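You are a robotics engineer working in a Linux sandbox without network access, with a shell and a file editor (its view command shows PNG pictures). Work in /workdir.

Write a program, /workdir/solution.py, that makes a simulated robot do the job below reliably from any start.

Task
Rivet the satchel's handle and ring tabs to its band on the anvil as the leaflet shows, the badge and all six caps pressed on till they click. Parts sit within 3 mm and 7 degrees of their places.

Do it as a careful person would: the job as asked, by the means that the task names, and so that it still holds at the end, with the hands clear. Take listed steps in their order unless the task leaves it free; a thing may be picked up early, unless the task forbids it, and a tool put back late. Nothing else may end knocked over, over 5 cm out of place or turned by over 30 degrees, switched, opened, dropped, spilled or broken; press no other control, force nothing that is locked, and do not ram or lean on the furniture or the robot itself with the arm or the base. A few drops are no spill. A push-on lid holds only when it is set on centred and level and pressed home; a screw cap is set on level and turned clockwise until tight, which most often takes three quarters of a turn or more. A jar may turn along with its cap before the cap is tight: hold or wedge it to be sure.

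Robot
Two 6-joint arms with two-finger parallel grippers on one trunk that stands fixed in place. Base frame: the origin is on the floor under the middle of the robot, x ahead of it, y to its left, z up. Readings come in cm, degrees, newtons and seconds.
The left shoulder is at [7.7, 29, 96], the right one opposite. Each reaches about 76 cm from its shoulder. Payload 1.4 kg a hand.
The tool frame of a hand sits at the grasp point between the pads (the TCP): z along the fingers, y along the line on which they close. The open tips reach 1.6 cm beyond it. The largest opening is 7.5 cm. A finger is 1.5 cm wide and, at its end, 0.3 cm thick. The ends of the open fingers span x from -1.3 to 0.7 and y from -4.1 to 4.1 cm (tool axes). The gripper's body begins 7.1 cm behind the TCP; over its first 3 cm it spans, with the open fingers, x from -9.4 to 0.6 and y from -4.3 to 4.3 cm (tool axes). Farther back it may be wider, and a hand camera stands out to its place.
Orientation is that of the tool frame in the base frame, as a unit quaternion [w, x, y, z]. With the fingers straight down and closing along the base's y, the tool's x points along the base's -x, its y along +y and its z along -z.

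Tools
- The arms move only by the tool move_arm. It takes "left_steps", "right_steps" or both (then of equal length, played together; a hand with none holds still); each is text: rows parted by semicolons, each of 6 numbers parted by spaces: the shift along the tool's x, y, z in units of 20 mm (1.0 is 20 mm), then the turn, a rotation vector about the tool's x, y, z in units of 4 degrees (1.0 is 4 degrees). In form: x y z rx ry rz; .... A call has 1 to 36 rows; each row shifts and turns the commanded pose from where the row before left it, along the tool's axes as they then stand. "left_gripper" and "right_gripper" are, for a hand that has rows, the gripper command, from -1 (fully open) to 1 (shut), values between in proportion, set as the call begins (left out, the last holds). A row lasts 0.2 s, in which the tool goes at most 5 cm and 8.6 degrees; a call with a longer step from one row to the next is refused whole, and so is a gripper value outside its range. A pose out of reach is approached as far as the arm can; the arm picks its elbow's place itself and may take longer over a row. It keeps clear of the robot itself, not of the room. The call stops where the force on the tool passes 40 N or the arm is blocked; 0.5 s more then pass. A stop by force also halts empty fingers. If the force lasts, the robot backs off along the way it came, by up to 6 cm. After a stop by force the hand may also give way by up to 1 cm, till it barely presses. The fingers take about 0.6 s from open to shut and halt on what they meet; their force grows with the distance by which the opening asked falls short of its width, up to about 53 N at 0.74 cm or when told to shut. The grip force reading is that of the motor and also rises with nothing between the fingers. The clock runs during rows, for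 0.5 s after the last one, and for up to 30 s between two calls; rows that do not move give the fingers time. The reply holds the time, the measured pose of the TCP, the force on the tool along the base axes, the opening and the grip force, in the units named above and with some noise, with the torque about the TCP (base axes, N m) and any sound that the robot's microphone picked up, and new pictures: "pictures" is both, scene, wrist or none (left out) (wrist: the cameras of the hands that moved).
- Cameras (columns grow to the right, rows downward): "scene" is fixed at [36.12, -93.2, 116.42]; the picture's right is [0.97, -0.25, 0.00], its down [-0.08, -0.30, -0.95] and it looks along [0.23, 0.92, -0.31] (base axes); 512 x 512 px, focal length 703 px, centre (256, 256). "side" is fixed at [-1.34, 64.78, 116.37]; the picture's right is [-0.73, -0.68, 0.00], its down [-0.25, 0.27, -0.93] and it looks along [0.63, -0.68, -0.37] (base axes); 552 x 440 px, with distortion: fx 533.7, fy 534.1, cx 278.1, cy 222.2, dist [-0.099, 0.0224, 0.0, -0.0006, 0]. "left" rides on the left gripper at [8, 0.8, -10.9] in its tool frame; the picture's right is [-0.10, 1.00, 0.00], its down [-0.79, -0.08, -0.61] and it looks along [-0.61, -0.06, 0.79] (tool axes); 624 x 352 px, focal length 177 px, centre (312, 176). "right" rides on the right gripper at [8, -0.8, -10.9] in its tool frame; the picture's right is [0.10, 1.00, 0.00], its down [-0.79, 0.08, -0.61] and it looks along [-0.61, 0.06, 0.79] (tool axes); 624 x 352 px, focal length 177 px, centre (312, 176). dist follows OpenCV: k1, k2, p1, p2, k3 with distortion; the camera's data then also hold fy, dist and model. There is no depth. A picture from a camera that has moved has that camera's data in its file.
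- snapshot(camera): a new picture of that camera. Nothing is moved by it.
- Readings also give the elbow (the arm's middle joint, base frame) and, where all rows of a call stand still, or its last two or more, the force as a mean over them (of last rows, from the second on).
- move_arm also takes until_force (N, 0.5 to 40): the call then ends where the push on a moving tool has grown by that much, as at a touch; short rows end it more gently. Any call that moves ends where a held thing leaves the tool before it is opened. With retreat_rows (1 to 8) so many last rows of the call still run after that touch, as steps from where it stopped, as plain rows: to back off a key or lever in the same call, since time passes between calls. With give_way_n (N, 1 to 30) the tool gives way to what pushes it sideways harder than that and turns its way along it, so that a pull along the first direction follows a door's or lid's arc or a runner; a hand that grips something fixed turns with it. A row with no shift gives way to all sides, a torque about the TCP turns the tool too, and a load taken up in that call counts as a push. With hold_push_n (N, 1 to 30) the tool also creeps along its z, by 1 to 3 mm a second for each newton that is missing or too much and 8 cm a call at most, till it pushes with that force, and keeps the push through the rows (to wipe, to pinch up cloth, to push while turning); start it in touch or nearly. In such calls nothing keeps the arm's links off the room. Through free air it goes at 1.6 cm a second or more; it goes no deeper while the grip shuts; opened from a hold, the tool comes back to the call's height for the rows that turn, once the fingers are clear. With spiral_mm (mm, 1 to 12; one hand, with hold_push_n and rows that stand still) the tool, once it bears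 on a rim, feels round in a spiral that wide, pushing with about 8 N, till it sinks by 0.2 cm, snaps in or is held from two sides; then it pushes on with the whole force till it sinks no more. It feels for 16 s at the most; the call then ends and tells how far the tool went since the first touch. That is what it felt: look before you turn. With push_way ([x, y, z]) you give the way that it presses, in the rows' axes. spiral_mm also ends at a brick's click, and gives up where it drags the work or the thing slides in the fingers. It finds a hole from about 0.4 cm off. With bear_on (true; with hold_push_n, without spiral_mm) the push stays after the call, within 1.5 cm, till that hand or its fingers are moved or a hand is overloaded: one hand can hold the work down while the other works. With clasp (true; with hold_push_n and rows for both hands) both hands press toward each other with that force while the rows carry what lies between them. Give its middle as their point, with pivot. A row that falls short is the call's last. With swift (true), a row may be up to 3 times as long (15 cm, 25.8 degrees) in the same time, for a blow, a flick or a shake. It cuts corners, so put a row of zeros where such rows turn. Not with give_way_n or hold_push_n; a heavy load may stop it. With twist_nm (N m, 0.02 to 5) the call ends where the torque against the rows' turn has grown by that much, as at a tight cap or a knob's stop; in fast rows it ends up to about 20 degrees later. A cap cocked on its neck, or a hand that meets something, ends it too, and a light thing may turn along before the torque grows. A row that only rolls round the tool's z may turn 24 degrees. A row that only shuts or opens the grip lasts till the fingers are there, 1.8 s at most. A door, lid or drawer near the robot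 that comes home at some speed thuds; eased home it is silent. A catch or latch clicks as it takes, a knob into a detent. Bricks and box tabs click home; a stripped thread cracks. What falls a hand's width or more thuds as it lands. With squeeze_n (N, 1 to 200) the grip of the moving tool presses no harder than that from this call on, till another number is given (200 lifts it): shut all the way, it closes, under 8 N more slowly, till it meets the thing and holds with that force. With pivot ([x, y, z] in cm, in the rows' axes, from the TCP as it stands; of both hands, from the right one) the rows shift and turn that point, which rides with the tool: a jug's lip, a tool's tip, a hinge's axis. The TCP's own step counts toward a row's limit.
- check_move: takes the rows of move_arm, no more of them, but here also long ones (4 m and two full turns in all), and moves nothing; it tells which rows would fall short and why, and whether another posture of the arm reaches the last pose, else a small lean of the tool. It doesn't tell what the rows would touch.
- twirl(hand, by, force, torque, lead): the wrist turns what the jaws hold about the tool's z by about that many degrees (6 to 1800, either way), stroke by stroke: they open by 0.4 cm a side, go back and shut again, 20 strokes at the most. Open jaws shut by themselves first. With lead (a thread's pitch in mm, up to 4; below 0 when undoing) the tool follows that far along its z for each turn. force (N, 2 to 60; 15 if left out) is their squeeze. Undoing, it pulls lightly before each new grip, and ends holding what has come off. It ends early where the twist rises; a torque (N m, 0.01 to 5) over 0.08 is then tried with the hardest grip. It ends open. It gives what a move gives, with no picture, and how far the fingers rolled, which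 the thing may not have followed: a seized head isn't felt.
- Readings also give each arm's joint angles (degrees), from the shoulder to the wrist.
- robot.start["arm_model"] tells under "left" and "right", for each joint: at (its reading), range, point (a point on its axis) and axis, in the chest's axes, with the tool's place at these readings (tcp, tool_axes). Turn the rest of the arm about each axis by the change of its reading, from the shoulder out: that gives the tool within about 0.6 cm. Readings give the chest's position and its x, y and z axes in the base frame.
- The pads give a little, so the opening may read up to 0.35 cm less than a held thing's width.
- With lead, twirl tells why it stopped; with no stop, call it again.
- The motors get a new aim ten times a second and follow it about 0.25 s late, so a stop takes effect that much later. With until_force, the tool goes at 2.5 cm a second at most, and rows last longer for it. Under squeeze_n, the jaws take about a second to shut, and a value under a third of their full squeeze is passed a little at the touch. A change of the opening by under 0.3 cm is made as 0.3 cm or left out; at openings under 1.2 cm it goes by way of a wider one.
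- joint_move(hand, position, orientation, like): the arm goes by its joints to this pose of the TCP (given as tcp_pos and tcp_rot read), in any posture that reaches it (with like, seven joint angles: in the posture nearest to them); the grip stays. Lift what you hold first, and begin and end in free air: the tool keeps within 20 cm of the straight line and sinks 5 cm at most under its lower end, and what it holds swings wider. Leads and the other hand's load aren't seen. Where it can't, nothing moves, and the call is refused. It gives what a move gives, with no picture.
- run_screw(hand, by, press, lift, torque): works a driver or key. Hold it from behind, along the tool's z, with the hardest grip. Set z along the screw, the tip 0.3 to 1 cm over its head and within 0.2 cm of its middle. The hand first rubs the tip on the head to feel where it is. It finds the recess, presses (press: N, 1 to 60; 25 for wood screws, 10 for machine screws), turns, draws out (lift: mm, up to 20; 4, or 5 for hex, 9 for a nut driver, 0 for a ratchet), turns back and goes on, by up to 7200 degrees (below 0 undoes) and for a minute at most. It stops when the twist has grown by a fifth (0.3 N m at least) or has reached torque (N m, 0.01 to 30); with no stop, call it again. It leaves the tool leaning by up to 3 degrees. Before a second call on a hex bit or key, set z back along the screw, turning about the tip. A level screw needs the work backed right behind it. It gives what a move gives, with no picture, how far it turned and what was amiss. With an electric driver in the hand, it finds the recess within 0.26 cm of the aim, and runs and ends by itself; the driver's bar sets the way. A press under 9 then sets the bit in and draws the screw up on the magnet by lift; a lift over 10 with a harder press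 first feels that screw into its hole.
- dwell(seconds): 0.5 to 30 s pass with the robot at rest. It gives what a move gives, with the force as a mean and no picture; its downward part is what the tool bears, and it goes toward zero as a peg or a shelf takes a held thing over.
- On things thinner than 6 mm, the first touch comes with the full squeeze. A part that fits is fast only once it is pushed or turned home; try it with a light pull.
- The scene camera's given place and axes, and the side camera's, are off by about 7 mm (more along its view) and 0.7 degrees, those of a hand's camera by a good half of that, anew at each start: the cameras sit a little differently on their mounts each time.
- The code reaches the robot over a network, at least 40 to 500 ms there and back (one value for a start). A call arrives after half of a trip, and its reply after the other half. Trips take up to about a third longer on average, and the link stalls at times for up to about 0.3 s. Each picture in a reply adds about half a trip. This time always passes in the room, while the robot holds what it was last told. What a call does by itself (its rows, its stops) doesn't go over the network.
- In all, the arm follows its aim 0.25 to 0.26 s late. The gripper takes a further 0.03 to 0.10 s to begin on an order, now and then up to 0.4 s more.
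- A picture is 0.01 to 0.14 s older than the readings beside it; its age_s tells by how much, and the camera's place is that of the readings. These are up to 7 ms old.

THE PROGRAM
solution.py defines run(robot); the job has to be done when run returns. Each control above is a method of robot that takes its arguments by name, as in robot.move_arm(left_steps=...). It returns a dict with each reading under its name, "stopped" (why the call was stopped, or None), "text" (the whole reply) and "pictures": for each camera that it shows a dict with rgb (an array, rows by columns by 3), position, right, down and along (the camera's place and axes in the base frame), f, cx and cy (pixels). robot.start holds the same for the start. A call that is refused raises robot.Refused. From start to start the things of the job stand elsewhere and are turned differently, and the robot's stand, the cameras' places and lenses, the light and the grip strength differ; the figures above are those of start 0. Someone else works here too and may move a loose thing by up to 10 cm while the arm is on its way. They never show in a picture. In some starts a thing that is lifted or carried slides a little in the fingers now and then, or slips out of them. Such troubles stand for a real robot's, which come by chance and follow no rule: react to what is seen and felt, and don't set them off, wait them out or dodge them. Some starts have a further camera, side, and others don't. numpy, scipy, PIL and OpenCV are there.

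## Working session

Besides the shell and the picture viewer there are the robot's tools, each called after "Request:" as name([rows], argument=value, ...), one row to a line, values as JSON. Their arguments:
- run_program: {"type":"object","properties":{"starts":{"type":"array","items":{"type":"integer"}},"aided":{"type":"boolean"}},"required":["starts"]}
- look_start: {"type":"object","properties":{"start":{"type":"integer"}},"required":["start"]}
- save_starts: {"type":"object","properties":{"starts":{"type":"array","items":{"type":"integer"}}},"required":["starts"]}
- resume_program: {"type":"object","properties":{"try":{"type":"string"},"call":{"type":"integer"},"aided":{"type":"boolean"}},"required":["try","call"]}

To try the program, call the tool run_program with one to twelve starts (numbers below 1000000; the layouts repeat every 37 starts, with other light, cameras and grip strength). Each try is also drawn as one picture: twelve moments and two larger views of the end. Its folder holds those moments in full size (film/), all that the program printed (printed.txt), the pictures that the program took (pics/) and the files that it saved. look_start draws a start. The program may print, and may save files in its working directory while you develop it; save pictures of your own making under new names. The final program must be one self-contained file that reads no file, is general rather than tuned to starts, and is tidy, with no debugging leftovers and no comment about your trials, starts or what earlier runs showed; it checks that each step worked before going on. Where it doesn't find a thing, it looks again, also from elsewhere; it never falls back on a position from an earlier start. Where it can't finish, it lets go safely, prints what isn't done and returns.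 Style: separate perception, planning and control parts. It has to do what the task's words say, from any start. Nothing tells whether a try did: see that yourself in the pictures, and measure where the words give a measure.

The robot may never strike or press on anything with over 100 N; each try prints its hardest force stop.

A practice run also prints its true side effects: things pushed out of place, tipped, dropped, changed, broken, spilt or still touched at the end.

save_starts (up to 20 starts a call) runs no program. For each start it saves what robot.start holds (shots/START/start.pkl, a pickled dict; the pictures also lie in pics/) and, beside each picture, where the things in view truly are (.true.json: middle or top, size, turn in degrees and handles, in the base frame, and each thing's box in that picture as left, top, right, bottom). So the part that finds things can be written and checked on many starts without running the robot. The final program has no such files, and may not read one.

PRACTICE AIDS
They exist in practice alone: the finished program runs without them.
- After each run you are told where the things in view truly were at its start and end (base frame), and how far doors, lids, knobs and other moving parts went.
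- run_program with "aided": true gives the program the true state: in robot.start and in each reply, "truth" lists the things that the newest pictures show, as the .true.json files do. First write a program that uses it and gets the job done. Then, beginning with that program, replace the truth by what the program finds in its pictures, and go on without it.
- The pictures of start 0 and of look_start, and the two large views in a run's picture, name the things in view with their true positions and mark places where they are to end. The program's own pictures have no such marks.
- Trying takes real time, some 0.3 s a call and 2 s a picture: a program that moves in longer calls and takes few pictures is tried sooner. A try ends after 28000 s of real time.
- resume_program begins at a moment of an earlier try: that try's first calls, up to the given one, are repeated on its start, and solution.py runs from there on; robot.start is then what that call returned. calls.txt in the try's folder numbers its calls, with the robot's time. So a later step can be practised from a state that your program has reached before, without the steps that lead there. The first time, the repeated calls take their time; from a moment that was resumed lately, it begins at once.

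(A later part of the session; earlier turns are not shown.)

```bash
cd /workdir && cat src/40_arm.py src/50_hands.py
```

```text
# =============================================================================================
# Control
# =============================================================================================


class Arm:
    """Moves one arm. Targets are true poses of the fingers; the aim is what the motors are told."""

    COMPLIANCE = np.array([0.65, 0.65, 0.67, 4.9, 4.7, 4.7])  # degrees per N m
    BACKLASH = np.array([0.11, 0, 0, 0, 0, 0])  # of the joints that no weight holds to one side

    def __init__(self, robot, hand):
        self.robot, self.hand = robot, hand
        self.eye = Eye(hand, robot.start)
        self.kinematics = self.eye.kinematics
        self.drift = np.zeros(6)  # the slack of the joints in the latest picture
        self.joints = self.kinematics.joints(read_tool(robot.start, hand))
        self.snaps = 0
        self.note(robot.start)
        self.aim = self.kinematics.tool(self.joints)

    def note(self, reply):
        self.reply = reply
        motors = self.kinematics.joints(read_tool(reply, self.hand))
        self.eye.lash = np.clip(self.joints - motors, -self.BACKLASH, self.BACKLASH)
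        self.joints = motors + self.eye.lash
        self.opening = reply[self.hand + "_grip_width"]
        self.force = np.array(reply.get(self.hand + "_mean force", reply[self.hand + "_ft_force"]))
        self.snaps += any(line.startswith("heard") and ("snap" in line or "click" in line)
                          for line in reply.get("text", "").splitlines())

    @property
    def fingers(self):
        return self.eye.fingers(self.joints + self.drift)

    def command(self, target):
        """The aim at which an arm without friction would have its fingers at the target."""
        return self.kinematics.tool(self.eye.joints_for(target) - self.drift)

    def row(self, aim):
        """The row that takes the aim there, rounded as the robot rounds it."""
        step = inverse(self.aim) @ aim
        shift, turn = step[:3, 3].round(2), turn_of(step).round(2)
        if max(norm(shift), norm(turn)) < 0.025:
            return "0 0 0 0 0 0"
        self.aim = self.aim @ pose(shift, turn)
        return " ".join("%g" % value for value in np.r_[shift / 2, turn / 4])

    def play(self, aims, rest=2, opening=None, look=False, **options):
        """Plays the aims, one a row, and rests for some rows; tells whether all were played."""
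        aims = [*aims, *[aims[-1] if aims else self.aim] * rest]
        if opening is not None:
            options[self.hand + "_gripper"] = float(np.clip(1 - opening / 3.75, -1, 1))
        for first in range(0, len(aims), 36):
            if look and first + 36 >= len(aims):
                options["pictures"] = "wrist"
            start = self.aim
            options[self.hand + "_steps"] = ";".join(self.row(aim) for aim in aims[first:first + 36])
            try:
                self.note(self.robot.move_arm(**options))
            except self.robot.Refused as refusal:
                self.aim = start
                raise Trouble("a move was refused: %s" % refusal)
            if self.reply["stopped"] or "out of reach" in self.reply["text"]:
                self.follow()
                return False
        return True

    def follow(self, gain=1.0):
        """Counts the aim as being where the arm is, so that later moves make up for its lag."""
        self.aim = nudged(self.aim, gain * twist_between(self.aim, self.kinematics.tool(self.joints)))

    def line(self, start, end, pace=1.0):
        """Aims that lead from start to end in a straight line; pace is in cm a row."""
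        twist = twist_between(start, end)
        count = int(max(norm(twist[:3]) / pace, norm(twist[3:]) / 7.5)) + 1
        return [nudged(start, twist * (k + 1) / count) for k in range(count)]

    def raised(self, aim, floor, corners):
        """The aim lifted until these corners of the tool frame are above the floor, and drawn in
        if that is out of reach."""
        lowest = apply(self.eye.fingers(self.kinematics.joints(aim)), corners)[:, 2].min()
        aim = shifted(aim, max(floor - lowest, 0) * Z)
        inward = unit((self.kinematics.base - aim[:3, 3]) * [1, 1, 0])
        for _ in range(40):
            if self.kinematics.joints(aim)[2] > 30:
                break
            aim = shifted(aim, 0.25 * inward)
        return aim

    def route(self, start, end, floor, corners):
        """Aims that lead up, across with all joints turning evenly, and down."""
        twist = twist_between(start, end)
        if norm(twist[:2]) < 1.5 and norm(twist[3:]) < 8:
            return self.line(start, end)
        first, last = self.kinematics.joints(start), self.kinematics.joints(end)
        count = int(max(norm(twist[:3]) / 3, norm(twist[3:]) / 6, abs(last - first).max() / 6)) + 2
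        across = [self.raised(self.kinematics.tool(joints), floor, corners) for joints in np.linspace(first, last, count)]
        aims = self.line(start, across[0], 2.0) + across[:1]
        for aim in across[1:] + across[-1:]:
            aims += self.line(aims[-1], aim, 4.5)
        return aims + self.line(aims[-1], end, 1.5)

    def travel(self, target, floor, corners, **options):
        if not self.play(self.route(self.aim, self.command(target), floor, corners), **options):
            print('TRAVEL', said(self))  #D
            raise Trouble("the %s arm was stopped on its way" % self.hand)

    def can_travel(self, targets, floor, corners):
        """Whether the robot would let the arm travel to these targets, one after the other."""
        start, rows = self.aim, []
        for target in targets:
            aims = self.route(self.aim, self.command(target), floor, corners)
            rows += [self.row(aims[k]) for k in np.unique(np.linspace(0, len(aims) - 1, 14).round().astype(int))]
        self.aim = start
        text = self.robot.check_move(**{self.hand + "_steps": ";".join(rows)})["text"]
        if "short" in text: print('  refused', self.hand, text[:150])  #D
        return "short" not in text

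    def reach(self, target, gain=0.0, pace=0.5, **options):
        """Goes straight to the target, making up for this share of the present lag."""
        self.follow(gain)
        return self.play(self.line(self.aim, self.command(target), pace), **options)

    def settle(self, target, points, across, height=0.08, tries=8):
        """Shifts about until points of the tool frame are near their places at the target."""
        for attempt in range(tries + 1):
            errors = apply(self.fingers, points) - apply(target, points)
            slack = 1 + 0.1 * attempt
            if norm(errors[:, :2]).max() < across * slack and abs(errors[:, 2]).max() < height * slack:
                return True
            if attempt < tries:
                self.reach(target, 0.5)
        return False

    def lift(self, height, **options):
        return self.play(self.line(self.aim, shifted(self.aim, height * Z), 0.5), **options)

    def grip(self, opening, squeeze=200, **options):
        """Shuts or opens the fingers and gives them time."""
        self.play([], rest=8 if opening == 0 else 4, opening=opening, squeeze_n=squeeze, **options)

    def pushing(self, target, point, force):
        """The aim at which the fingers stay at the target while they push down on a point."""
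        joints = self.eye.joints_for(target) - self.drift
        _, axes, pivots = self.kinematics.chain(joints)
        torques = np.cross(axes, point - self.eye.errors[16:] - pivots) @ (-0.01 * force * Z)
        return self.kinematics.tool(joints + self.COMPLIANCE * torques)

    def touch(self, target, point, force, clear=0.3, **options):
        """Hops onto the target and leans lightly on a point there."""
        above, down = self.command(shifted(target, clear * Z)), self.command(target)
        rise = shifted(self.aim, max(above[2, 3] + 0.2 - self.aim[2, 3], 0) * Z)
        self.play([rise, *self.line(rise, above, 0.4), *self.line(above, down, 0.2),
                   *self.line(down, self.pushing(target, point, force), 0.25)], **options)

    def press(self, target, point, force):
        """Leans on a point, pushes briefly with this force and eases off; tells whether it snapped."""
        snaps, aims = self.snaps, [self.aim]
        for each in (*np.arange(3, min(force, 20), 3), force, force, force / 2, force / 4, 2):
            aims += self.line(aims[-1], self.pushing(target, point, each), 3.5)
        self.play(aims[1:])
        print('   press', force, self.fingers[:3, 3] - target[:3, 3], self.force, said(self))  #D
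        return self.snaps > snaps

    def allow_for(self, error):
        """Makes later moves end less far by this twist, as far as it is level."""
        self.aim = nudged(self.aim, error * [1, 1, 0, 0, 0, 1])

    def view(self):
        if self.hand not in self.reply["pictures"]:
            self.play([], rest=1, look=True)
        return View(self.eye, self.reply)


class Astray(Trouble):
    """Parts are not where, or not what, they were thought to be."""

    def __init__(self, bodies, place):
        super().__init__("a %s is not where it should be" % bodies[0].shape.name)
        self.bodies, self.place = bodies, place


class Hands:
    """Takes parts up and sets them down, with the pictures guiding the arms."""

    SQUEEZE = 30

    def __init__(self, robot):
        self.arms = {hand: Arm(robot, hand) for hand in ("right", "left")}
        self.arm = self.arms["left"]
        self.scene = self.planner = self.watch = None
        self.held = self.transfer = self.width = None

    @property
    def snaps(self):
        return sum(arm.snaps for arm in self.arms.values())

    def headroom(self):
        """The height above which the way is free, and the corners of the hand and its load."""
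        floor = TABLE + 10 if self.scene is None else max(self.scene.top(), TABLE + 4) + 2
        load = [apply(self.held.pose, self.held.shape.corners)] if self.held else []
        return floor, np.vstack([gripper(LOOKING).corners, *load])

    def go(self, target, **options):
        self.arm.travel(target, *self.headroom(), **options)

    def park(self):
        self.go(station(self.arm.eye, *PARKED))

    def use(self, eye):
        """Makes this eye's arm the working one, and takes the other out of its way."""
        if self.arm.eye is not eye:
            self.park()
        self.arm = self.arms[eye.hand]
        return self.arm

    def can_go(self, eye, *targets):
        return self.use(eye).can_travel(targets, *self.headroom())

    def first_possible(self, transfers):
        """The first of the transfers that the robot would let its arm make, or None."""
        refused = []
        for transfer in itertools.islice(transfers, 400):
            targets = np.array([transfer.start, transfer.goal]) @ transfer.grasp.fingers
            if all(eye is not transfer.eye or abs(targets - other)[:, :3, :3].max() > 0.2
                   or abs(targets - other).max() > 3 for eye, other in refused):
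                if self.can_go(transfer.eye, *targets):
                    return transfer
                refused.append((transfer.eye, targets))
        return None

    def tour(self):
        """Views of the whole table from well above it."""
        views = []
        for arm in self.arms.values():
            self.use(arm.eye)
            for stop in TOUR:
                self.go(station(arm.eye, *stop), rest=4, opening=7.5, look=True)
                views.append(arm.view())
        return views

    def see(self):
        view = self.watch.add(self.arm.view())
        self.arm.drift = view.slack.copy()
        keep(view, self)  #D
        return view

    def visit(self, target, unsure=(), **options):
        """Goes to the target and has a first look from there."""
        self.go(target, look=True, **options)
        self.watch = Watch(self.scene, unsure)
        return self.see()

    def look_round(self, place, count, unsure=()):
        """Up to so many near views of a place, from different sides."""
        views, self.watch = [], Watch(self.scene, unsure)
        for _ in range(count):
            options = heapq.merge(*(self.planner.view_poses(arm.eye, place, views, 3 * (arm is not self.arm))
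                                    for arm in self.arms.values()), key=lambda option: option[0])
            for _, eye, target in itertools.islice(options, 30):
                if self.can_go(eye, target):
                    self.go(target, opening=LOOKING, look=True)
                    views.append(self.see())
                    break
        return views

    def pick(self, body, transfer):
        arm, grasp = self.use(transfer.eye), transfer.grasp
        body.pose = transfer.start

        def above(height):
            return shifted(body.pose @ grasp.fingers, height * Z)

        views = [self.visit(above(3), [body], opening=grasp.opening)]
        match = refind(body, views, self.scene.bodies())
        if body.shape in ROUND: print('  gold %.2f' % gold_match(body, views), describe(reidentify(body, views, self.scene.standing(body))))  #D
        print(' seen q %.2f' % match, twist_between(transfer.start, body.pose), body.fits, TR(arm, body))  #D
        if match < 0.4:
            raise Astray([body], transfer.start[:3, 3])
        arm.reach(above(2), 1)
        arm.reach(above(1.2), 0.6, look=True)
        views.append(self.see())
        match = refine(body, views, self.scene.bodies(), (2, 1.5))
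        arm.reach(above(0.5), 0.5)
        arm.reach(above(0), 0.4)
        arm.settle(above(0), [FINGER_END * Z], 0.12)
        print(' at grasp q %.2f' % match, 'err', twist_between(above(0), arm.fingers), arm.force)  #D
        arm.grip(0, self.SQUEEZE, look=True)
        print(' shut w %.2f of %.2f' % (arm.opening, grasp.width), said(arm))  #D
        if not 0.75 * grasp.width - 0.1 < arm.opening < grasp.width + 0.3:
            arm.grip(grasp.opening)
            raise Astray([body], body.place)
        view = self.see()
        if body in self.scene.loose:
            body.berth = body.pose
        held = inverse(view.fingers) @ body.pose
        body.pose, body.holder = shifted(held, -apply(held, grasp.point_in_part)[1] * Y), arm.eye
        self.held, self.transfer, self.width = body, transfer, arm.opening
        self.check_hold(view)
        arm.lift(2.5)
        self.check_grip()

    def check_grip(self):
        """Makes sure that the part is still between the fingers."""
        if self.arm.opening < 0.5 * self.width:
            body, self.held = self.held, None
            print('LOST', body.shape.name, self.arm.opening, self.arm.fingers[:3, 3], said(self.arm), TR(self.arm, body))  #D
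            raise Astray([body], self.arm.fingers[:3, 3])

    def check_hold(self, view):
        """Finds how the part sits between the fingers, also if it has slid there."""
        self.check_grip()
        before = self.held.pose  #D
        track(self.held, view, self.scene.bodies())
        print('  in hand', self.held.fits, twist_between(before, self.held.pose), 'w', self.arm.opening, terr(self.arm, self.held, view))  #D

    def carrying(self, goal):
        """The pose of the fingers that brings the held part to the goal."""
        body, transfer = self.held, self.transfer
        fingers = goal @ inverse(body.pose)
        if body.shape in ROUND:
            spin = turn_of(transfer.goal @ transfer.grasp.fingers @ inverse(fingers)) @ goal[:3, 2]
            fingers = goal @ pose(turn=spin * Z) @ inverse(body.pose)
        return fingers

    def carry(self, aside=0 * Z):
        """Brings the held part to well above its goal."""
        self.check_hold(self.visit(self.carrying(shifted(self.transfer.goal, 3 * Z + aside))))

    def come_down(self, goal, height):
        """Brings the held part down to this height over goal() in short steps, learning the arm's lag."""
        for step, extra in enumerate((1.0, 0.6, 0.3, 0.0)):
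            self.arm.reach(self.carrying(shifted(goal(), (height + extra) * Z)), max(1 / (step + 1), 0.4), look=step == 2)
            if step == 2:
                self.check_hold(self.see())

    def dab(self, goal, gain, points, sink=0.0, look=False):
        """Sets the held part down lightly at the goal, or as much lower as it may sink; returns how
        far its points then are from the goal, and learns this share of the miss."""
        target = self.carrying(goal)
        self.arm.touch(shifted(target, -sink * Z), goal[:3, 3], max(2.2 - 4.5 * sink, 0), 0.3 + sink, look=look)
        self.check_grip()
        lag = self.arm.joints - self.arm.kinematics.joints(self.arm.command(target))  #D
        self.arm.allow_for(gain * twist_between(target, self.arm.fingers))
        if look:
            self.check_hold(self.see())
        errors = apply(self.arm.fingers @ self.held.pose, points) - apply(goal, points)
        print('   dab', np.unique(errors.round(2), axis=0).ravel(), self.arm.force.round(1), 'j', lag, *said(self.arm))  #D
        return errors

    def find_level(self, spot):
        """Dabs the held part on a spot of known height. A picture tells least how far off the part
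        is, so it is then counted as slid along the line of sight until it is at that height."""
        rise = -self.dab(spot, 0.6, [0 * Z], look=True)[0, 2]
        fingers, body = self.arm.fingers, self.held
        ray = unit(apply(fingers, body.place) - (fingers @ inverse(self.arm.eye.grip))[:3, 3])
        shift = ray * np.clip(rise, -0.6, 0.6) * ray[2] / (ray[2] ** 2 + 0.17)
        body.pose = shifted(body.pose, (*shift[:2], rise) @ fingers[:3, :3])
        print('   levelled', shift, terr(self.arm, self.held, VV[-1]))  #D

    def feel_for(self, entry, points, depth, sink, beside=None):
        """Dabs round entry() until these points of the held part have entered by this depth. If that
        is little, a dab beside the entry tells first how high the part stands when it has missed."""
        for first in range(0, 32, 8):
            self.come_down(lambda: shifted(entry(), 0 * X if beside is None else beside), 0.4)
            if beside is not None:
                self.find_level(shifted(entry(), beside))
            for attempt in range(first, first + 8):
                turn = 2.4 * attempt
                offset = 0.03 * np.sqrt(attempt) * np.array([np.cos(turn), np.sin(turn), 0])
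                gain = max(0.25, 0.6 / (1 + 0.5 * (attempt - first)))
                if self.dab(shifted(entry(), offset), gain, points, sink, beside is None)[:, 2].max() < -depth:
                    print('  DABS', self.held.shape.name, self.arm.hand, attempt + 1)  #D
                    return
        raise Trouble("the %s does not go into its place" % self.held.shape.name)

    def stand_at(self, goal, points, beside):
        """Dabs the held part down until these points of it stand at goal()."""
        self.come_down(lambda: shifted(goal(), beside), 0.4)
        self.find_level(shifted(goal(), beside))
        for attempt in range(16):
            errors = self.dab(goal(), max(0.25, 0.6 / (1 + 0.5 * attempt)), points, 0.15)
            if norm(errors[:, :2]).max() < 0.06 + 0.006 * attempt:
                break
        print('  DABS', self.held.shape.name, self.arm.hand, attempt + 1)  #D

    def let_go(self):
        arm, body = self.arm, self.held
        body.pose, body.holder, self.held = arm.fingers @ body.pose, None, None
        arm.reach(shifted(arm.fingers, 0.1 * Z), opening=self.width + 0.9, rest=3)
        arm.lift(3)

    def set_down(self):
        """Lets the held part go at its goal, where that needs no fitting."""
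        body, goal = self.held, self.transfer.goal
        self.come_down(lambda: goal, 0.1)
        self.arm.settle(self.carrying(shifted(goal, 0.05 * Z)), [FINGER_END * Z], 0.4, 0.06, 4)
        self.let_go()
        body.pose = levelled(body.pose, goal)

    def press_home(self, body):
        """Presses on a part with the fingertips, harder each time; tells whether it has snapped."""
        push = self.first_possible(self.planner.transfers(body.pose, [body.pose], pushes_on(body.shape),
                                                          self.scene.standing(body)))
        if push is None:
            raise Trouble("no hand gets at the %s" % body.shape.name)
        arm = self.arm
        print('PUSH', plan_text(body, push), 'r %.0f' % norm((body.place - arm.kinematics.base)[:2]), 'gap', GAP[0])  #D

        def above(height):
            return shifted(push.goal @ push.grasp.fingers, body.place - push.goal[:3, 3] + height * Z)

        self.visit(above(2.5), opening=GAP[0], squeeze_n=200 if GAP[0] else 30)
        for step, height in enumerate((1.6, 1.1, 0.7)):
            arm.reach(above(height), 1 / (step + 1), look=step == 1)
            if step == 1:
                self.see()
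        top = body.place + body.shape.corners[:, 2].max() * Z
        snapped, target = False, None
        for force in FORCES:
            for _ in range(6 * (target is None)):
                arm.touch(above(0), top, 2.2)
                error = twist_between(above(0), arm.fingers)
                print('   on top', error[:3], arm.force, arm.opening)  #D
                target = shifted(above(0), error[:3])
                if norm(error[:2]) < 0.15:
                    break
                arm.allow_for(0.5 * error)
            snapped = arm.press(target, top, force)
            moved = twist_between(target, arm.fingers)
            if snapped or moved[2] < -0.6 or norm(moved[:2]) > 0.6:
                break
            if arm.reply["stopped"] or norm(moved[:2]) > 0.2:
                target = None
        print('  SNAP', body.shape.name, snapped, force)  #D
        arm.lift(2.5)
        return snapped
```

```bash
cd /workdir && cat src/60_job.py dev/harness.py dev/dbg.py dev/off.py
```

```text
# =============================================================================================
# The job
# =============================================================================================

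POST_TIP = POST_LENGTH - DIMPLE_DEPTH  # above the anvil's top


class Job:
    """Fills the slots in the leaflet's order, and checks each step before the next."""

    PATIENCE = 14  # tries and recoveries for one step

    def __init__(self, robot):
        self.hands = Hands(robot)
        self.snaps = 0  # how many had been heard when the last step was done
        self.steps = leaflet_steps()
        self.slots = [slot for step in self.steps for slot in step]
        self.scene = self.planner = None

    # ---- Knowing where the parts are

    def survey(self):
        views = self.hands.tour()
        self.scene = self.hands.scene = read_scene(views)
        self.planner = self.hands.planner = Planner(self.scene, [arm.eye for arm in self.hands.arms.values()])
        for place in self.planner.sweep_places():
            views += self.hands.look_round(place, 2)
        take_stock(self.scene, views)
        recalibrate(self.scene, views)
        dump(dict(sc=self.scene, V=views), 'survey.pkl'); stock(self)  #D
        self.examine_doubtful()

    def complete(self):
        return (all(self.scene.count(shape) >= count for shape, (count, _) in LARGE_PARTS.items())
                and self.scene.count(*ROUND) >= 2 * len(POST_PLACES))

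    def search(self, place):
        """Looks for the missing parts, first round a place and then farther off, until all are found."""
        places = self.planner.sweep_places()
        place = np.r_[place[:2], max(places[0][2], level_at(place, self.scene.supports()) + 0.5)]
        views = []
        for spot in [place, *sorted(places, key=lambda other: norm(other - place))]:
            views += self.hands.look_round(spot, 3)
            take_stock(self.scene, views)
            if self.complete():
                break
        else:
            take_stock(self.scene, views + self.hands.tour())
        stock(self)  #D
        self.examine_doubtful()

    def examine(self, body):
        """Looks closely at a loose post or cap, to be sure what it is and how it lies."""
        views = self.hands.look_round(apply(body.pose, body.shape.middle), 3, [body])
        self.scene.forget(body)
        if not views:
            return
        score, found = reidentify(body, views, self.scene.standing())
        print('EXAMINED', describe((0, body)), '->', describe((score, found)), TR(self.hands.arm, found))  #D
        if score > 0.5:
            found.examined = True
            self.scene.loose.append(found)

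    def examine_doubtful(self):
        """Examines the fallen posts and caps, and the last found of a kind of which there seem too many."""
        for body in [body for body in self.scene.loose if body.shape in ROUND and tilt_of(body.pose) > 35]:
            if not body.examined:
                self.examine(body)
        for body in self.scene.loose[::-1]:
            if body.shape in ROUND and not body.examined and self.scene.count(body.shape) > len(POST_PLACES):
                self.examine(body)

    # ---- Moving the parts

    def relay(self, body, transfers):
        """Moves a part to another place on the table."""
        transfer = self.hands.first_possible(transfers)
        if transfer is None:
            raise Trouble("no hand gets at a %s" % body.shape.name)
        print('RELAY', plan_text(body, transfer), 'tilt %.0f -> %.0f' % (tilt_of(body.pose), tilt_of(transfer.goal)))  #D
        self.hands.pick(body, transfer)
        self.release_slot(body)
        self.deposit()

    def deposit(self):
        """Sets the held part down at its goal on the table, and sees how it has come to rest."""
        body = self.hands.held
        self.hands.carry()
        self.hands.set_down()
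        if body.shape in ROUND:
            self.examine(body)

    def put_away(self):
        """Lays the held part aside."""
        hands, transfer = self.hands, self.hands.transfer
        hands.check_grip()
        self.release_slot(hands.held)
        options = self.planner.returns(hands.held, transfer.start, [transfer.grasp])
        transfer.goal = transfer.start
        hands.transfer = hands.first_possible(option for option in options if option.eye is transfer.eye) or transfer
        self.deposit()

    def release_slot(self, body):
        """Counts a part as loose."""
        self.scene.forget(body)
        self.scene.loose.append(body)
        for slot in self.slots:
            if slot.part is body:
                slot.part, slot.done = None, False

    def shift(self, body, goals):
        """Stands a fallen part up, or moves an upright one to where it gets to the goals more easily."""
        self.relay(body, self.planner.rightings(body) if tilt_of(body.pose) > 35 else self.planner.stopovers(body, goals))

    def clear_anvil(self):
        for _ in range(6):
            for body in self.planner.in_the_way()[:1]:
                self.shift(body, [goal for slot in self.slots if slot.shape is body.shape for goal in slot.goals(self.scene)])

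    def take_for(self, slot):
        """Takes up the part that suits the slot best, after moving it about if need be."""
        goals = slot.goals(self.scene)
        for attempt in range(5):
            parts = [slot.part] if slot.part else [body for body in self.scene.loose if body.shape is slot.shape]
            upright = [body for body in parts if tilt_of(body.pose) <= 35]
            if not parts:
                self.search(self.scene.anvil.place)
            elif not upright:
                self.shift(parts[0], goals)
            else:
                costs = self.planner.prospects([body.pose for body in upright], goals, grasps_of(slot.shape))
                upright = [upright[k] for k in np.argsort(costs)[:3]]
                options = heapq.merge(*(self.planner.deliveries(body, goals) for body in upright), key=lambda t: t.cost)
                transfer = self.hands.first_possible(options)
                if transfer is None or transfer.cost > (30 if slot.shape is BADGE else 9):
                    stopover = next(self.planner.stopovers(upright[0], goals), None)
                    if transfer is None or attempt < 2 and stopover and stopover.cost + 4 < transfer.cost:
                        self.shift(upright[0], goals)
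                        continue
                body = next(body for body in upright if body.pose is transfer.start)
                print('PLAN', str(slot)[4:25], plan_text(body, transfer))  #D
                self.hands.pick(body, transfer)
                return self.release_slot(body)
        raise Trouble("no %s can be taken up" % slot.shape.name)

    def fit(self, slot):
        """Puts the held part in its slot and lets it go."""
        hands, body, anvil = self.hands, self.hands.held, self.scene.anvil.pose

        def above(height):
            return lambda: shifted(slot.home(self.scene, hands.transfer.goal), height * Z)

        hands.carry(2.5 * X if slot.shape in (STRIP, BAND) else 0 * X)
        if slot.shape is POST:
            hands.feel_for(above(DIMPLE_DEPTH), slot.ends, 0.11, 0.2, -0.45 * np.sign(slot.along) * anvil[:3, 0])
        elif slot.shape is CAP:
            hands.feel_for(above(0.34), slot.ends, 0.17, 0.3, 0.4 * X)
        elif slot.shape is BADGE:
            hands.stand_at(above(0), slot.ends, 0.55 * anvil[:3, 0])
        else:
            hands.feel_for(above(POST_TIP - slot.height), slot.ends, 0.25, 0.45)
            hands.arm.reach(hands.carrying(above({STRIP: 0.6, BAND: 0.4}.get(slot.shape, 0.1))()))
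        hands.let_go()
        self.scene.loose.remove(body)
        self.scene.placed.append(body)
        slot.part = body

    # ---- Checking

    def look_at(self, slots):
        """Near views of the parts of neighbouring slots, or of both ends of a long one."""
        middle = np.mean([slot.along for slot in slots])
        places = [(middle, 3)] if slots[0].shape.radius < 5 else [(-9.6, 2), (9.6, 2)]
        views = [view for along, count in places for view in self.hands.look_round(
            self.scene.on_anvil(along, slots[0].height + 0.5)[:3, 3], count, [slot.part for slot in slots])]
        if not views:
            raise Trouble("%s cannot be looked at" % slots[0])
        return views

    def inspect(self, slots, views):
        """Returns those of the slots whose parts do not sit well."""
        homes = [slot.home(self.scene, slot.part.pose) for slot in slots]
        for slot, home in zip(slots, homes):
            slot.part.pose = home
        askew, lost = [], []
        for slot, home in zip(slots, homes):
            there = measure(slot.part, home, views, self.scene.bodies())
            print(' RESULT', str(slot)[4:25], 'q %.2f' % slot.part.match, twist_between(home, slot.part.pose), TR(self.hands.arm, slot.part), 'call', self.hands.arm.robot.n)  #D
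            if not there:
                lost.append(slot.part)
            elif sits_well(slot.part, home, slot.ends):
                measure_level(slot.part, home, views, self.scene.bodies())
            else:
                askew.append(slot)
        if lost:
            raise Astray(lost, homes[0][:3, 3])
        return askew

    def posts_stand(self, slot, views):
        """Whether all the posts show through the holes of this slot's part."""
        matches = [measure_level(post.part, post.part.pose, views, self.scene.bodies()) for post in slot.anchors]
        print(' POSTS', np.array(matches))  #D
        return min(matches) > 0.3

    # ---- The steps

    def try_step(self, slots):
        """Fills the slots, or mends those whose parts do not sit well; marks them if they are done."""
        first = slots[0]
        if first.shape is STRIP:
            self.clear_anvil()
        for slot in slots:
            if slot.part is None:
                self.take_for(slot)
                self.fit(slot)
        views = self.look_at(slots)
        askew = self.inspect(slots, views)
        if first.shape is STRIP and (askew or not self.posts_stand(first, views)):
            self.relay(first.part, self.planner.returns(first.part, first.part.pose, grasps_of(STRIP)))
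            raise Trouble("the strip does not go over the posts")
        GAP[0] = 0.35 * (self.slots.index(slots[0]) % 2)  #D
        if first.proud and self.hands.snaps == self.snaps and not askew:
            self.hands.press_home(first.part)
        if self.hands.snaps > self.snaps if first.proud else not askew:
            first.part.pose = shifted(first.part.pose, -first.proud * Z)
            self.snaps = self.hands.snaps
            for slot in slots:
                slot.done = True
            print('STEP DONE', slots[0], 'call', self.hands.arm.robot.n, 'real %.0f' % (_time.time() - T0))  #D
        else:
            for slot in askew:
                self.take_for(slot)
                self.fit(slot)

    def recover(self, trouble):
        """Frees the hand, finds what has gone astray, and has bare posts checked again."""
        print('TROUBLE', trouble, 'call', self.hands.arm.robot.n)  #D
        self.hands.arm.lift(3)
        if isinstance(trouble, Astray):
            for body in trouble.bodies:
                self.release_slot(body)
                self.scene.forget(body)
        if self.hands.held:
            self.put_away()
        if not any(slot.shape is STRIP and slot.part for slot in self.slots):
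            for slot in self.slots:
                slot.done = False
        if isinstance(trouble, Astray):
            self.search(trouble.place)

    def work(self):
        self.survey()
        trouble, setbacks = None, collections.Counter()
        while not all(slot.done for slot in self.slots):
            step = next(step for step in self.steps if not all(slot.done for slot in step))
            try:
                if trouble:
                    self.recover(trouble)
                else:
                    self.try_step(step)
                trouble = None
            except Trouble as new:
                trouble = new
            setbacks[step[0]] += not step[0].done
            if setbacks[step[0]] > self.PATIENCE:
                raise trouble or Trouble("%s does not stay in its place" % step[0])

    def leave(self):
        """Lets go of what is held and takes the hands away."""
        for _ in range(3):
            with contextlib.suppress(Trouble):
                self.hands.arm.lift(3)
                if self.hands.held:
                    self.put_away()
                return self.hands.park()


def run(robot):
    robot = Recorder(robot)  #D
    job = Job(robot)
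    try:
        job.work()
    except Trouble as trouble:
        print("Stopped: %s." % trouble)
    except Exception: print(_tb.format_exc())  #D
    dump(dict(job=job), 'end.pkl')  #D
    job.leave()
    for slot in job.slots:
        if not slot.done:
            print("Not done: %s." % slot)

# ---- dev harness ----
import pickle as _pk, os as _os, time as _time, traceback as _tb, glob as _glob
np.set_printoptions(precision=2,suppress=True,linewidth=200)
class Recorder:
    def __init__(s, robot, n0=0):
        s.r = robot; s.start = robot.start; s.Refused = robot.Refused; s.n=n0
    def __getattr__(s, name):
        if name.startswith('__'): raise AttributeError(name)
        f = getattr(s.r, name)
        def call(**k):
            s.n+=1
            o = f(**k)
            with open('log.txt','a') as g: _b.print('##',s.n,name,{a:b for a,b in k.items() if 'steps' not in a},'\n'+o['text'],file=g)
            for l in o['text'].split('\n'):
                if l.startswith('heard'): print('    HEARD',l,'call',s.n)
            return o
        return call
def _shapes(): return {k:v for k,v in globals().items() if isinstance(v,Shape) and k.isupper()}
class _P(_pk.Pickler):
    def persistent_id(s,o):
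        if isinstance(o,Shape):
            for k,v in _shapes().items():
                if v is o: return ('shape',k)
        if isinstance(o,type) and globals().get(o.__name__) is o and o.__module__==Eye.__module__: return ('class',o.__name__)
        if isinstance(o,Recorder): return ('robot',)
        if isinstance(o,np.ndarray) and o.shape[:2]==(352,624):
            if o.dtype!=np.uint8: return ('none',)
            return ('png',id(o),cv2.imencode('.png',o)[1].tobytes())
        if isinstance(o,np.ndarray) and o.size>300000: return ('none',)
def dump(obj,f): _P(open(f,'wb')).dump(obj)
def load(f,robot=None):
    class U(_pk.Unpickler):
        def persistent_load(s,p):
            if p[0] in('shape','class'): return globals()[p[1]]
            if p[0]=='png': return cv2.imdecode(np.frombuffer(p[2],np.uint8),-1)
            return robot if p[0]=='robot' else None
    return U(open(f,'rb')).load()
View.__getstate__=lambda s:dict(s.__dict__,channels={})
def resume(robot,f):
    robot=Recorder(robot); S=load('/workdir/runs/'+f,robot); robot.n=S['n']; return robot,S
def reaching(arm,place,tilt,roll=0): return pointing(place,heading(np.asarray(place)-arm.kinematics.base),tilt)@pose(turn=roll*Z)
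def tips(F,x=0.0,h=0.0): return F@pose((-x,0,-(FINGER_END-h)))
def said(a): return [l for l in a.reply['text'].split('\n') if not l.startswith(('left','right','chest','time','stops so')) or 'reach' in l]
import builtins as _b
def dprint(*a,**k):
    with open('dev.txt','a') as f: _b.print(*a,file=f,**k)

def keep(view,hands):
    VV[:]=[view]; _os.makedirs('v',exist_ok=True)
    dump(dict(v=view,sc=hands.scene,held=hands.held,truth=hands.arm.reply.get('truth')),'v/%04d.pkl'%hands.arm.robot.n)
cv2.setNumThreads(1)
print=dprint; VV=[]
T0=_time.time(); GAP=[0]; FORCES=(18,22,26,30,34,38,43,48,54,60)
_TN={'post':'rivet post','cap':'rivet cap','strip':'stiffening strip','band':'leather band','handle':'leather handle','ring tab':'ring tab','badge':'oval badge'}
def _truth(a,b,near):
    L=[t for t in a.reply.get('truth',[]) if t['name']==_TN[b.shape.name]]
    return min(L,key=lambda t:norm(np.array(t['centre'])-near)) if L else None
def TR(a,b):
    P=b.pose if b.holder is None else a.fingers@b.pose; t=_truth(a,b,P[:3,3])
    return t and 'T %s y%d t%d'%(t['centre'],t['yaw'],t['tilt'])
def terr(a,b,v):
    P=outer_frame(v,b); m=apply(P,b.shape.middle); t=_truth(a,b,m)
    return t and 'T-est %s t%d/%d'%(np.array(t['centre'])-m,t['tilt'],tilt_of(P))
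def describe(p): return '%s %s t%d %.2f'%(p[1].shape.name,p[1].place.round(1),tilt_of(p[1].pose),p[0])
def plan_text(b,t):
    G=t.start@t.grasp.fingers; E=t.goal@t.grasp.fingers
    return '%s %s->%s %s cost %.1f tilt %.0f->%.0f az %.0f->%.0f at %s'%(b.shape.name,b.place.round(1),t.goal[:3,3].round(1),t.eye.hand,t.cost,angle_between(G[:3,2],-Z),angle_between(E[:3,2],-Z),wrap(heading(G[:3,1])-90),wrap(heading(E[:3,1])-90),t.grasp.point_in_part.round(1))
def stock(job):
    print('STOCK',*['%s(%.1f,%.1f,%.1f%s)'%(b.shape.name,*b.place,' t%d'%tilt_of(b.pose) if tilt_of(b.pose)>5 else '') for b in job.scene.loose])
import sys; sys.path.insert(0,'/workdir/dev')
from util import *
for f in sorted(glob.glob('/workdir/src/*.py')): exec(compile(open(f).read(),f,'exec'))
def getviews(run):
    L=loadlog(run); st=L[0][2]; eyes={h:Eye(h,st) for h in('left','right')}
    V=[View(eyes[h],o) for n,k,o in L[1:] for h in o.get('pictures',{}) if h in eyes]
    return L,eyes,V
def truth(k):
    T={}
    for f in glob.glob('/workdir/shots/%d/pics/*.true.json'%(k%37)):
        for t in json.load(open(f))['things']: T[(t['name'],tuple(t['centre']))]=t
    return list(T.values())
def rect(v,T,ea,eb,res,ch=None):
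    A,B=np.meshgrid(np.arange(ea[0],ea[1],res)+res/2,np.arange(eb[1],eb[0],-res)-res/2)
    uv=v.project(apply(T,np.dstack([A,B,0*A])))
    return sample(v.raw if ch is None else v.channel(ch),uv,cv2.INTER_CUBIC),sample(v.clear,uv,cv2.INTER_NEAREST)
S9=[0,1,2,3,4,5,8,14,17,22,28,35]
def draw(v,bodies,s=3,box=None,blockers=(),found=True,reach=2):
    im=zoom(v.raw,s).copy(); U=[]
    for b in bodies:
        for look,P,uv,n in outline_samples(v,b,blockers):
            U.append(uv)
            for p in uv: cv2.circle(im,tuple(((p+.5)*s-.5).round().astype(int)),0 if s<6 else 1,(255,0,0),-1)
    if box is not None:
        if np.isscalar(box):
            c=np.vstack(U).mean(0) if U else v.project(outer_frame(v,bodies[0])[:3,3]); c=np.clip(c,box,[624-box,352-box]); box=(c[0]-box,c[1]-box,c[0]+box,c[1]+box)
        x0,y0,x1,y1=[int(a)*s for a in box]; im=im[y0:y1,x0:x1]
    return im
def calib(V):
    eyes=list({v.eye:0 for v in V})
    marks,S=calibrate_on_spots(V); A=Body(ANVIL,Plan(V,.25,(22,-36),(72,42)).search(*PATTERNS[ANVIL])[0][1],(1,1,.0,0,0,2))
    for r in (4,3): adjust([trace(v,A,r) for v in V],[A],tolerance=r/2)
    for r in (3,2,1.5,1.5):
        T=[trace(v,A,r,noise=1) for v in V]; adjust(S+T,[A]+marks,V,eyes,tolerance=r/3)
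    return A,marks,S,T
def facing(v,o,ext,res,ch=None):
    d=unit(o-v.camera[:3,3]); a=unit(np.cross(d,Z)); b=np.cross(a,d)
    return rect(v,frame(o,a,b,-d),(-ext,ext),(-ext,ext),res,ch)[0]
def nearest(V,p,k):
    return sorted([v for v in V if v.shows(p+np.array([[1,1,0],[-1,-1,0],[1,-1,1],[-1,1,1]])*.7).all()],key=lambda v:-v.scale(p))[:k]
def loadC(k):
    C=pickle.load(open('/workdir/tmp/C.pkl','rb'))[k]; L,eyes,V=getviews('/workdir/runs/010_start%d'%k)
    for h in eyes: eyes[h].errors=C['errors'][h]; eyes[h].grip=C['grip'][h]
    for v,s in zip(V,C['slack']): v.slack=s; v.update()
    return eyes,V,Body(ANVIL,C['anvil'],(1,1,0,0,0,2))
def tr(k,name): return [t for t in truth(k) if name in t['name']]
def blend(V,F,ea,eb,res,power=6,top=None):
    A,B=np.meshgrid(np.arange(ea[0],ea[1],res)+res/2,np.arange(eb[1],eb[0],-res)-res/2); P=apply(F,np.dstack([A,B,0*A])); tot=wt=0
    for v in V:
        uv=v.project(P); d=v.camera[:3,3]-P; w=sample(cv2.erode(v.clear,np.ones((5,5))),uv,cv2.INTER_NEAREST)*(v.scale(P)/10*np.clip(unit(d)@F[:3,2],0,1))**power*(((P-v.camera[:3,3])@v.camera[:3,2])>2)
        tot=tot+w[...,None]*sample(v.raw,uv,cv2.INTER_CUBIC)/v.white; wt=wt+w
    return tot/np.maximum(wt,1e-12)[...,None]
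def ticks(im,ea,eb,res):
    im=np.ascontiguousarray(im)
    for a in range(int(np.ceil(ea[0])),int(ea[1])+1):
        x=int((a-ea[0])/res); cv2.line(im,(x,0),(x,6 if a%5 else 14),(255,255,0))
    for b in range(int(np.ceil(eb[0])),int(eb[1])+1):
        y=int((eb[1]-b)/res); cv2.line(im,(0,y),(6 if b else 14,y),(255,255,0))
    return im
SHAPES={s.name:s for s in (ANVIL,STRIP,BAND,RACK,HANDLE,TAB,BADGE,STAND,POST,CAP,BLOCK)}
def loadB(k):
    eyes,V,A=loadC(k); C=pickle.load(open('/workdir/tmp/C.pkl','rb'))[k]
    return eyes,V,[Body(SHAPES[n],p,s) for n,p,s in C['bodies']]
def infront(v,b,sc=5): return b.shape.radius>5 or (v.shows(b.place) and v.scale(b.place)>sc and (b.place-v.camera[:3,3])@v.camera[:3,2]>3)
exec(open('/workdir/dev/harness.py').read())
print=_b.print
exec(open('/workdir/dev/dbg.py').read())
print=_b.print
```

```bash
cd /workdir && ls runs | tail -12; grep -n -i "heard" runs/037_start4/log.txt | head -40; grep -E "PUSH|SNAP|press|STEP DONE" runs/037_start4/dev.txt | cut -c1-260 | tail -70
```

```text
036_start4
036_start5
037_start0
037_start25
037_start3
037_start4
037_start5
037_start6
037_start8
037_start9
038_start3
038_start9
STEP DONE the post at 12.1 cm from the anvil's middle call 125 real 465
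STEP DONE the post at -12.1 cm from the anvil's middle call 197 real 2079
STEP DONE the strip at 0.0 cm from the anvil's middle call 229 real 2203
STEP DONE the band at 0.0 cm from the anvil's middle call 270 real 2742
PUSH badge [47.3 -6.2 77.4]->[47.3 -6.2 77.4] right cost 0.1 tilt 0->0 az -73->-73 at [-0.1 -0.   0.6] r 48 gap 0.0
   press 18 [-0.07  0.1  -0.04] [-1.75 -0.99  2.83] []
   press 22 [-0.08  0.09 -0.02] [-2.32 -0.88  0.93] []
   press 26 [-0.16  0.04 -0.01] [-0.02  0.02  2.25] []
   press 30 [-0.18  0.09 -0.13] [-0.6  -0.97  2.78] ['heard: snap']
  SNAP badge True 30
STEP DONE the badge at 0.0 cm from the anvil's middle call 307 real 3286
STEP DONE the ring tab at 12.1 cm from the anvil's middle call 338 real 3356
STEP DONE the ring tab at -12.1 cm from the anvil's middle call 365 real 3415
STEP DONE the handle at 0.0 cm from the anvil's middle call 392 real 3555
PUSH cap [47.3  6.1 77.7]->[47.3  6.1 77.7] left cost 1.0 tilt 0->0 az -120->-120 at [-0.1 -0.1  0.9] r 48 gap 0.0
   press 18 [-0.12  0.04  0.05] [-1.93  1.32  1.57] []
   press 22 [-0.12  0.15 -0.  ] [-1.25  0.43  2.8 ] []
   press 26 [-0.16  0.16 -0.  ] [-1.34  0.56  2.74] []
   press 30 [ 0.01  0.08 -0.02] [-1.39  0.79  1.77] []
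   press 34 [-0.02  0.19 -0.02] [-0.5   0.59  3.21] []
   press 38 [-0.01  0.23  0.01] [-1.49  1.43  1.78] []
   press 43 [-0.2   0.47  0.22] [ 0.  -0.2  0.9] ['stopped in row 11 (left hand): the arm was blocked (hand on something outside); the commanded pose is now the measured one']
   press 48 [-0.5   0.38 -0.03] [-1.7  0.7  1.5] ['stopped in row 11 (left hand): the force on the tool passed its limit at 44 N (the readings are from after the stop); the commanded pose is now the measured one']
  SNAP cap False 48
STEP DONE the cap at 12.1 cm from the anvil's middle call 447 real 3967
PUSH cap [47.4  3.6 77.7]->[47.4  3.6 77.7] left cost 0.7 tilt 0->0 az 75->75 at [0.  0.1 0.9] r 49 gap 0.35
   press 18 [-0.13  0.05 -0.02] [-0.38  0.18  1.78] []
   press 22 [-0.03  0.05 -0.13] [ 0.96 -0.64  2.45] ['heard: snap']
  SNAP cap True 22
STEP DONE the cap at 9.6 cm from the anvil's middle call 481 real 4074
PUSH cap [47.5  1.5 77.7]->[47.5  1.5 77.7] left cost 1.9 tilt 0->0 az 75->75 at [0.1 0.  0.9] r 50 gap 0.0
   press 18 [-0.05  0.01  0.01] [-1.51  1.06  1.82] []
   press 22 [-0.16 -0.01 -0.02] [-0.95  0.83  2.32] []
   press 26 [-0.01 -0.11  0.01] [-0.46  0.78  2.64] []
   press 30 [-0.11 -0.06 -0.04] [ 0.09 -0.11  3.12] []
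   press 34 [-0.08  0.01 -0.13] [-1.27  0.65  2.42] ['heard: snap']
  SNAP cap True 34
STEP DONE the cap at 7.5 cm from the anvil's middle call 519 real 4230
PUSH cap [ 47.5 -13.7  77.7]->[ 47.5 -13.7  77.7] right cost 0.0 tilt 0->0 az -75->-75 at [ 0.  -0.1  0.9] r 45 gap 0.35
   press 18 [-0.1   0.06 -0.01] [-0.98 -0.54  1.73] []
   press 22 [-0.09  0.01 -0.03] [-1.1   0.1   1.97] []
   press 26 [ 0.04  0.02 -0.02] [-0.49 -0.02  2.28] []
   press 30 [-0.12 -0.07 -0.11] [-0.76 -0.32  0.69] ['heard: snap']
  SNAP cap True 30
STEP DONE the cap at -7.5 cm from the anvil's middle call 560 real 4390
PUSH cap [ 47.5 -15.8  77.7]->[ 47.5 -15.8  77.7] right cost 0.0 tilt 0->0 az -60->-60 at [0.1 0.  0.9] r 44 gap 0.0
   press 18 [-0.01  0.08 -0.01] [0.91 0.16 3.33] []
   press 22 [-0.04  0.14 -0.01] [0.94 0.   3.43] []
   press 26 [ 0.07  0.19 -0.02] [-0.33 -0.55  2.78] []
   press 30 [-0.12  0.05 -0.01] [1.28 0.31 3.31] []
   press 34 [-0.08  0.09 -0.01] [-0.1  -0.14  2.05] []
   press 38 [-0.06  0.14 -0.03] [-0.57 -0.5   2.76] []
   press 43 [-0.2   0.26  0.13] [0.4 0.1 0.3] ['stopped in row 12 (right hand): the arm was blocked (hand on something outside); the commanded pose is now the measured one']
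   press 48 [-0.53  0.24  0.13] [ 0.   0.3 -0.1] ['stopped in row 10 (right hand): the force on the tool passed its limit at 45 N (the readings are from after the stop); the commanded pose is now the measured one']
   press 54 [-0.71  0.07  0.14] [-0.7 -0.2  0.7] ['stopped in row 10 (right hand): the force on the tool passed its limit at 44 N (the readings are from after the stop); the commanded pose is now the measured one']
  SNAP cap False 54
STEP DONE the cap at -9.6 cm from the anvil's middle call 607 real 4551
PUSH cap [ 47.4 -18.3  77.7]->[ 47.4 -18.3  77.7] right cost 0.0 tilt 0->0 az 75->75 at [-0.1  0.   0.9] r 43 gap 0.35
   press 18 [ 0.04 -0.14  0.06] [0.59 0.21 2.9 ] []
   press 22 [-0.01 -0.08 -0.08] [0.13 0.16 2.8 ] ['heard: snap']
  SNAP cap True 22
STEP DONE the cap at -12.1 cm from the anvil's middle call 688 real 4750grep: runs/037_start4/log.txt: No such file or directory
```

View /workdir/start0/pics/000_scene.png

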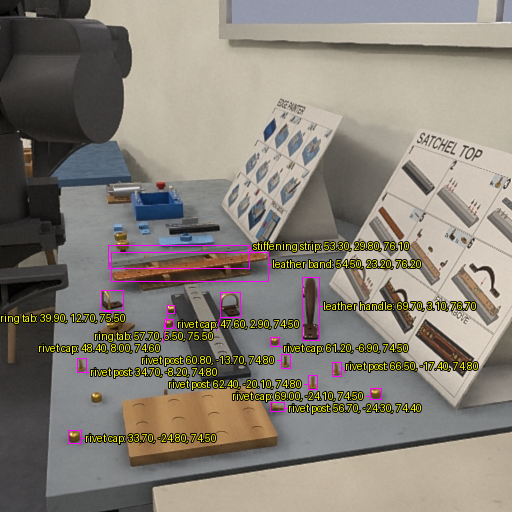

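```bash
cd /workdir && ls runs/037_start4 | head; sed -n 430,450p runs/037_start4/calls.txt | cut -c1-220; grep -n -B3 -A22 "PUSH cap \[47.3  6.1" runs/037_start4/dev.txt | cut -c1-200; cat dev/x7.py
```

```text
calls.txt
dev.txt
end.pkl
film
film.png
pics
printed.txt
solution.py
survey.pkl
430 1374.8 s move_arm
431 1378.4 s move_arm
432 1381.4 s move_arm
433 1384.4 s move_arm
434 1387.4 s move_arm
435 1391.2 s move_arm
436 1395.0 s move_arm
437 1399.0 s move_arm
438 1402.0 s move_arm
439 1404.9 s move_arm
440 1407.9 s move_arm
441 1411.0 s move_arm
442 1414.0 s move_arm
443 1417.0 s move_arm
444 1420.1 s move_arm
445 1423.1 s move_arm
446 1426.1 s move_arm
447 1428.6 s move_arm
448 1431.3 s check_move
449 1437.3 s move_arm
450 1439.7 s move_arm
234-   dab [ 0.03  0.1  -0.35] [ 0.7 -1.   3.2] j [ 0.08 -0.15  1.21 -1.38  0.52  0.16]
235-  DABS cap left 2
236- RESULT cap at 12.1 cm from t q 0.83 [-0.12  0.08 -0.11 -3.05 -1.5   0.  ] T [34.1, -9.9, 74.5] y130 t0 call 421
237:PUSH cap [47.3  6.1 77.7]->[47.3  6.1 77.7] left cost 1.0 tilt 0->0 az -120->-120 at [-0.1 -0.1  0.9] r 48 gap 0.0
238-   on top [-0.09 -0.09 -0.  ] [-0.03  0.29  4.26] 0.0
239-   press 18 [-0.12  0.04  0.05] [-1.93  1.32  1.57] []
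240-   press 22 [-0.12  0.15 -0.  ] [-1.25  0.43  2.8 ] []
241-   press 26 [-0.16  0.16 -0.  ] [-1.34  0.56  2.74] []
242-   on top [-0.08 -0.17  0.02] [0.27 0.12 2.66] 0.0
243-   on top [-0.03 -0.17  0.02] [ 0.05 -0.1   3.57] 0.0
244-   on top [-0.12 -0.09  0.03] [ 0.18 -0.27  2.2 ] 0.0
245-   press 30 [ 0.01  0.08 -0.02] [-1.39  0.79  1.77] []
246-   press 34 [-0.02  0.19 -0.02] [-0.5   0.59  3.21] []
247-   press 38 [-0.01  0.23  0.01] [-1.49  1.43  1.78] []
248-   on top [-0.04 -0.    0.01] [-0.43  0.41  1.91] 0.0
249-   press 43 [-0.2   0.47  0.22] [ 0.  -0.2  0.9] ['stopped in row 11 (left hand): the arm was blocked (hand on something outside); the commanded pose is now the measured one']
250-   on top [-0.44  0.13 -0.19] [-0.06  0.48  6.2 ] 0.0
251-   on top [-0.66 -0.03 -1.12] [-0.73  0.95  2.65] 0.0
252-   on top [-0.58  0.09 -1.12] [ 0.15 -0.52  3.63] 0.0
253-   on top [-0.52  0.11 -1.12] [-0.22 -0.37  4.22] 0.0
254-   on top [-0.48  0.12 -1.12] [-2.61  1.35  2.81] 0.0
255-   on top [-0.37  0.12 -1.08] [-2.48  0.84  3.07] 0.0
256-   press 48 [-0.5   0.38 -0.03] [-1.7  0.7  1.5] ['stopped in row 11 (left hand): the force on the tool passed its limit at 44 N (the readings are from after the stop); the commanded pose is now t
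257-  SNAP cap False 48
258-STEP DONE the cap at 12.1 cm from the anvil's middle call 447 real 3967
259-PLAN cap at 9.6 cm from th cap [ 34.  -14.5  74. ]->[47.5  3.5 77.7] left cost 1.4 tilt 20->20 az -60->-75 at [ 0.2 -0.3  0.4]
def run(robot):
    robot=Recorder(robot); hands=Hands(robot); rng=np.random.default_rng(1)
    for hand,place,tilt in (('left',(47,9,86),5),('right',(57,-6,86),25),('right',(42,-10,86),0)):
        arm=hands.use(hands.arms[hand].eye); base=reaching(arm,place,tilt)
        hands.go(shifted(base,3*Z))
        out_=unit((base[:3,3]-arm.kinematics.base)*[1,1,0]); side=np.cross(Z,out_)
        for mode in ('A','B5','B10','D7','S'):
            E=[]
            for trial in range(4):
                T=shifted(base,np.r_[rng.uniform(-1.5,1.5,2),0])
                arm.reach(shifted(T,(2,2,3)),0,1.5)
                for step,extra in enumerate((1.0,.6,.3,0)): arm.reach(shifted(T,(.4+extra)*Z),max(1/(step+1),.4))
                e=[]
                for attempt in range(7):
                    turn=2.4*attempt; G=shifted(T,0.03*np.sqrt(attempt)*np.array([np.cos(turn),np.sin(turn),0]))
                    above,down=arm.command(shifted(G,.5*Z)),arm.command(G)
                    rise=shifted(arm.aim,max(above[2,3]+.2-arm.aim[2,3],0)*Z)
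                    if mode=='A': aims=[rise,*arm.line(rise,above,.4),*arm.line(above,down,.2)]
                    elif mode=='S': aims=[rise,*arm.line(rise,above,.4),*arm.line(above,down,.6)]
                    else:
                        off=(side-out_)*int(mode[1:])/10; aside=shifted(above,off+.2*Z)
                        aims=[rise,aside,aside,*arm.line(aside,above,.5),*arm.line(above,down,.2)] if mode[0]=='B' else [rise,aside,aside,*arm.line(aside,down,.25)]
                    arm.play(aims)
                    t=twist_between(G,arm.fingers); arm.allow_for(max(.25,.6/(1+.5*attempt))*t); e.append([t[:3]@out_,t[:3]@side,t[2]])
                E.append(e)
            E=np.array(E); print(hand,place,mode,'first',np.sqrt((E[:,0,:2]**2).mean(0)),'2nd',np.sqrt((E[:,1,:2]**2).mean(0)),'later rms',np.sqrt((E[:,2:,:2]**2).mean((0,1))),'z',E[:,:,2].mean().round(2),E[:,:,2].std().round(2))
```

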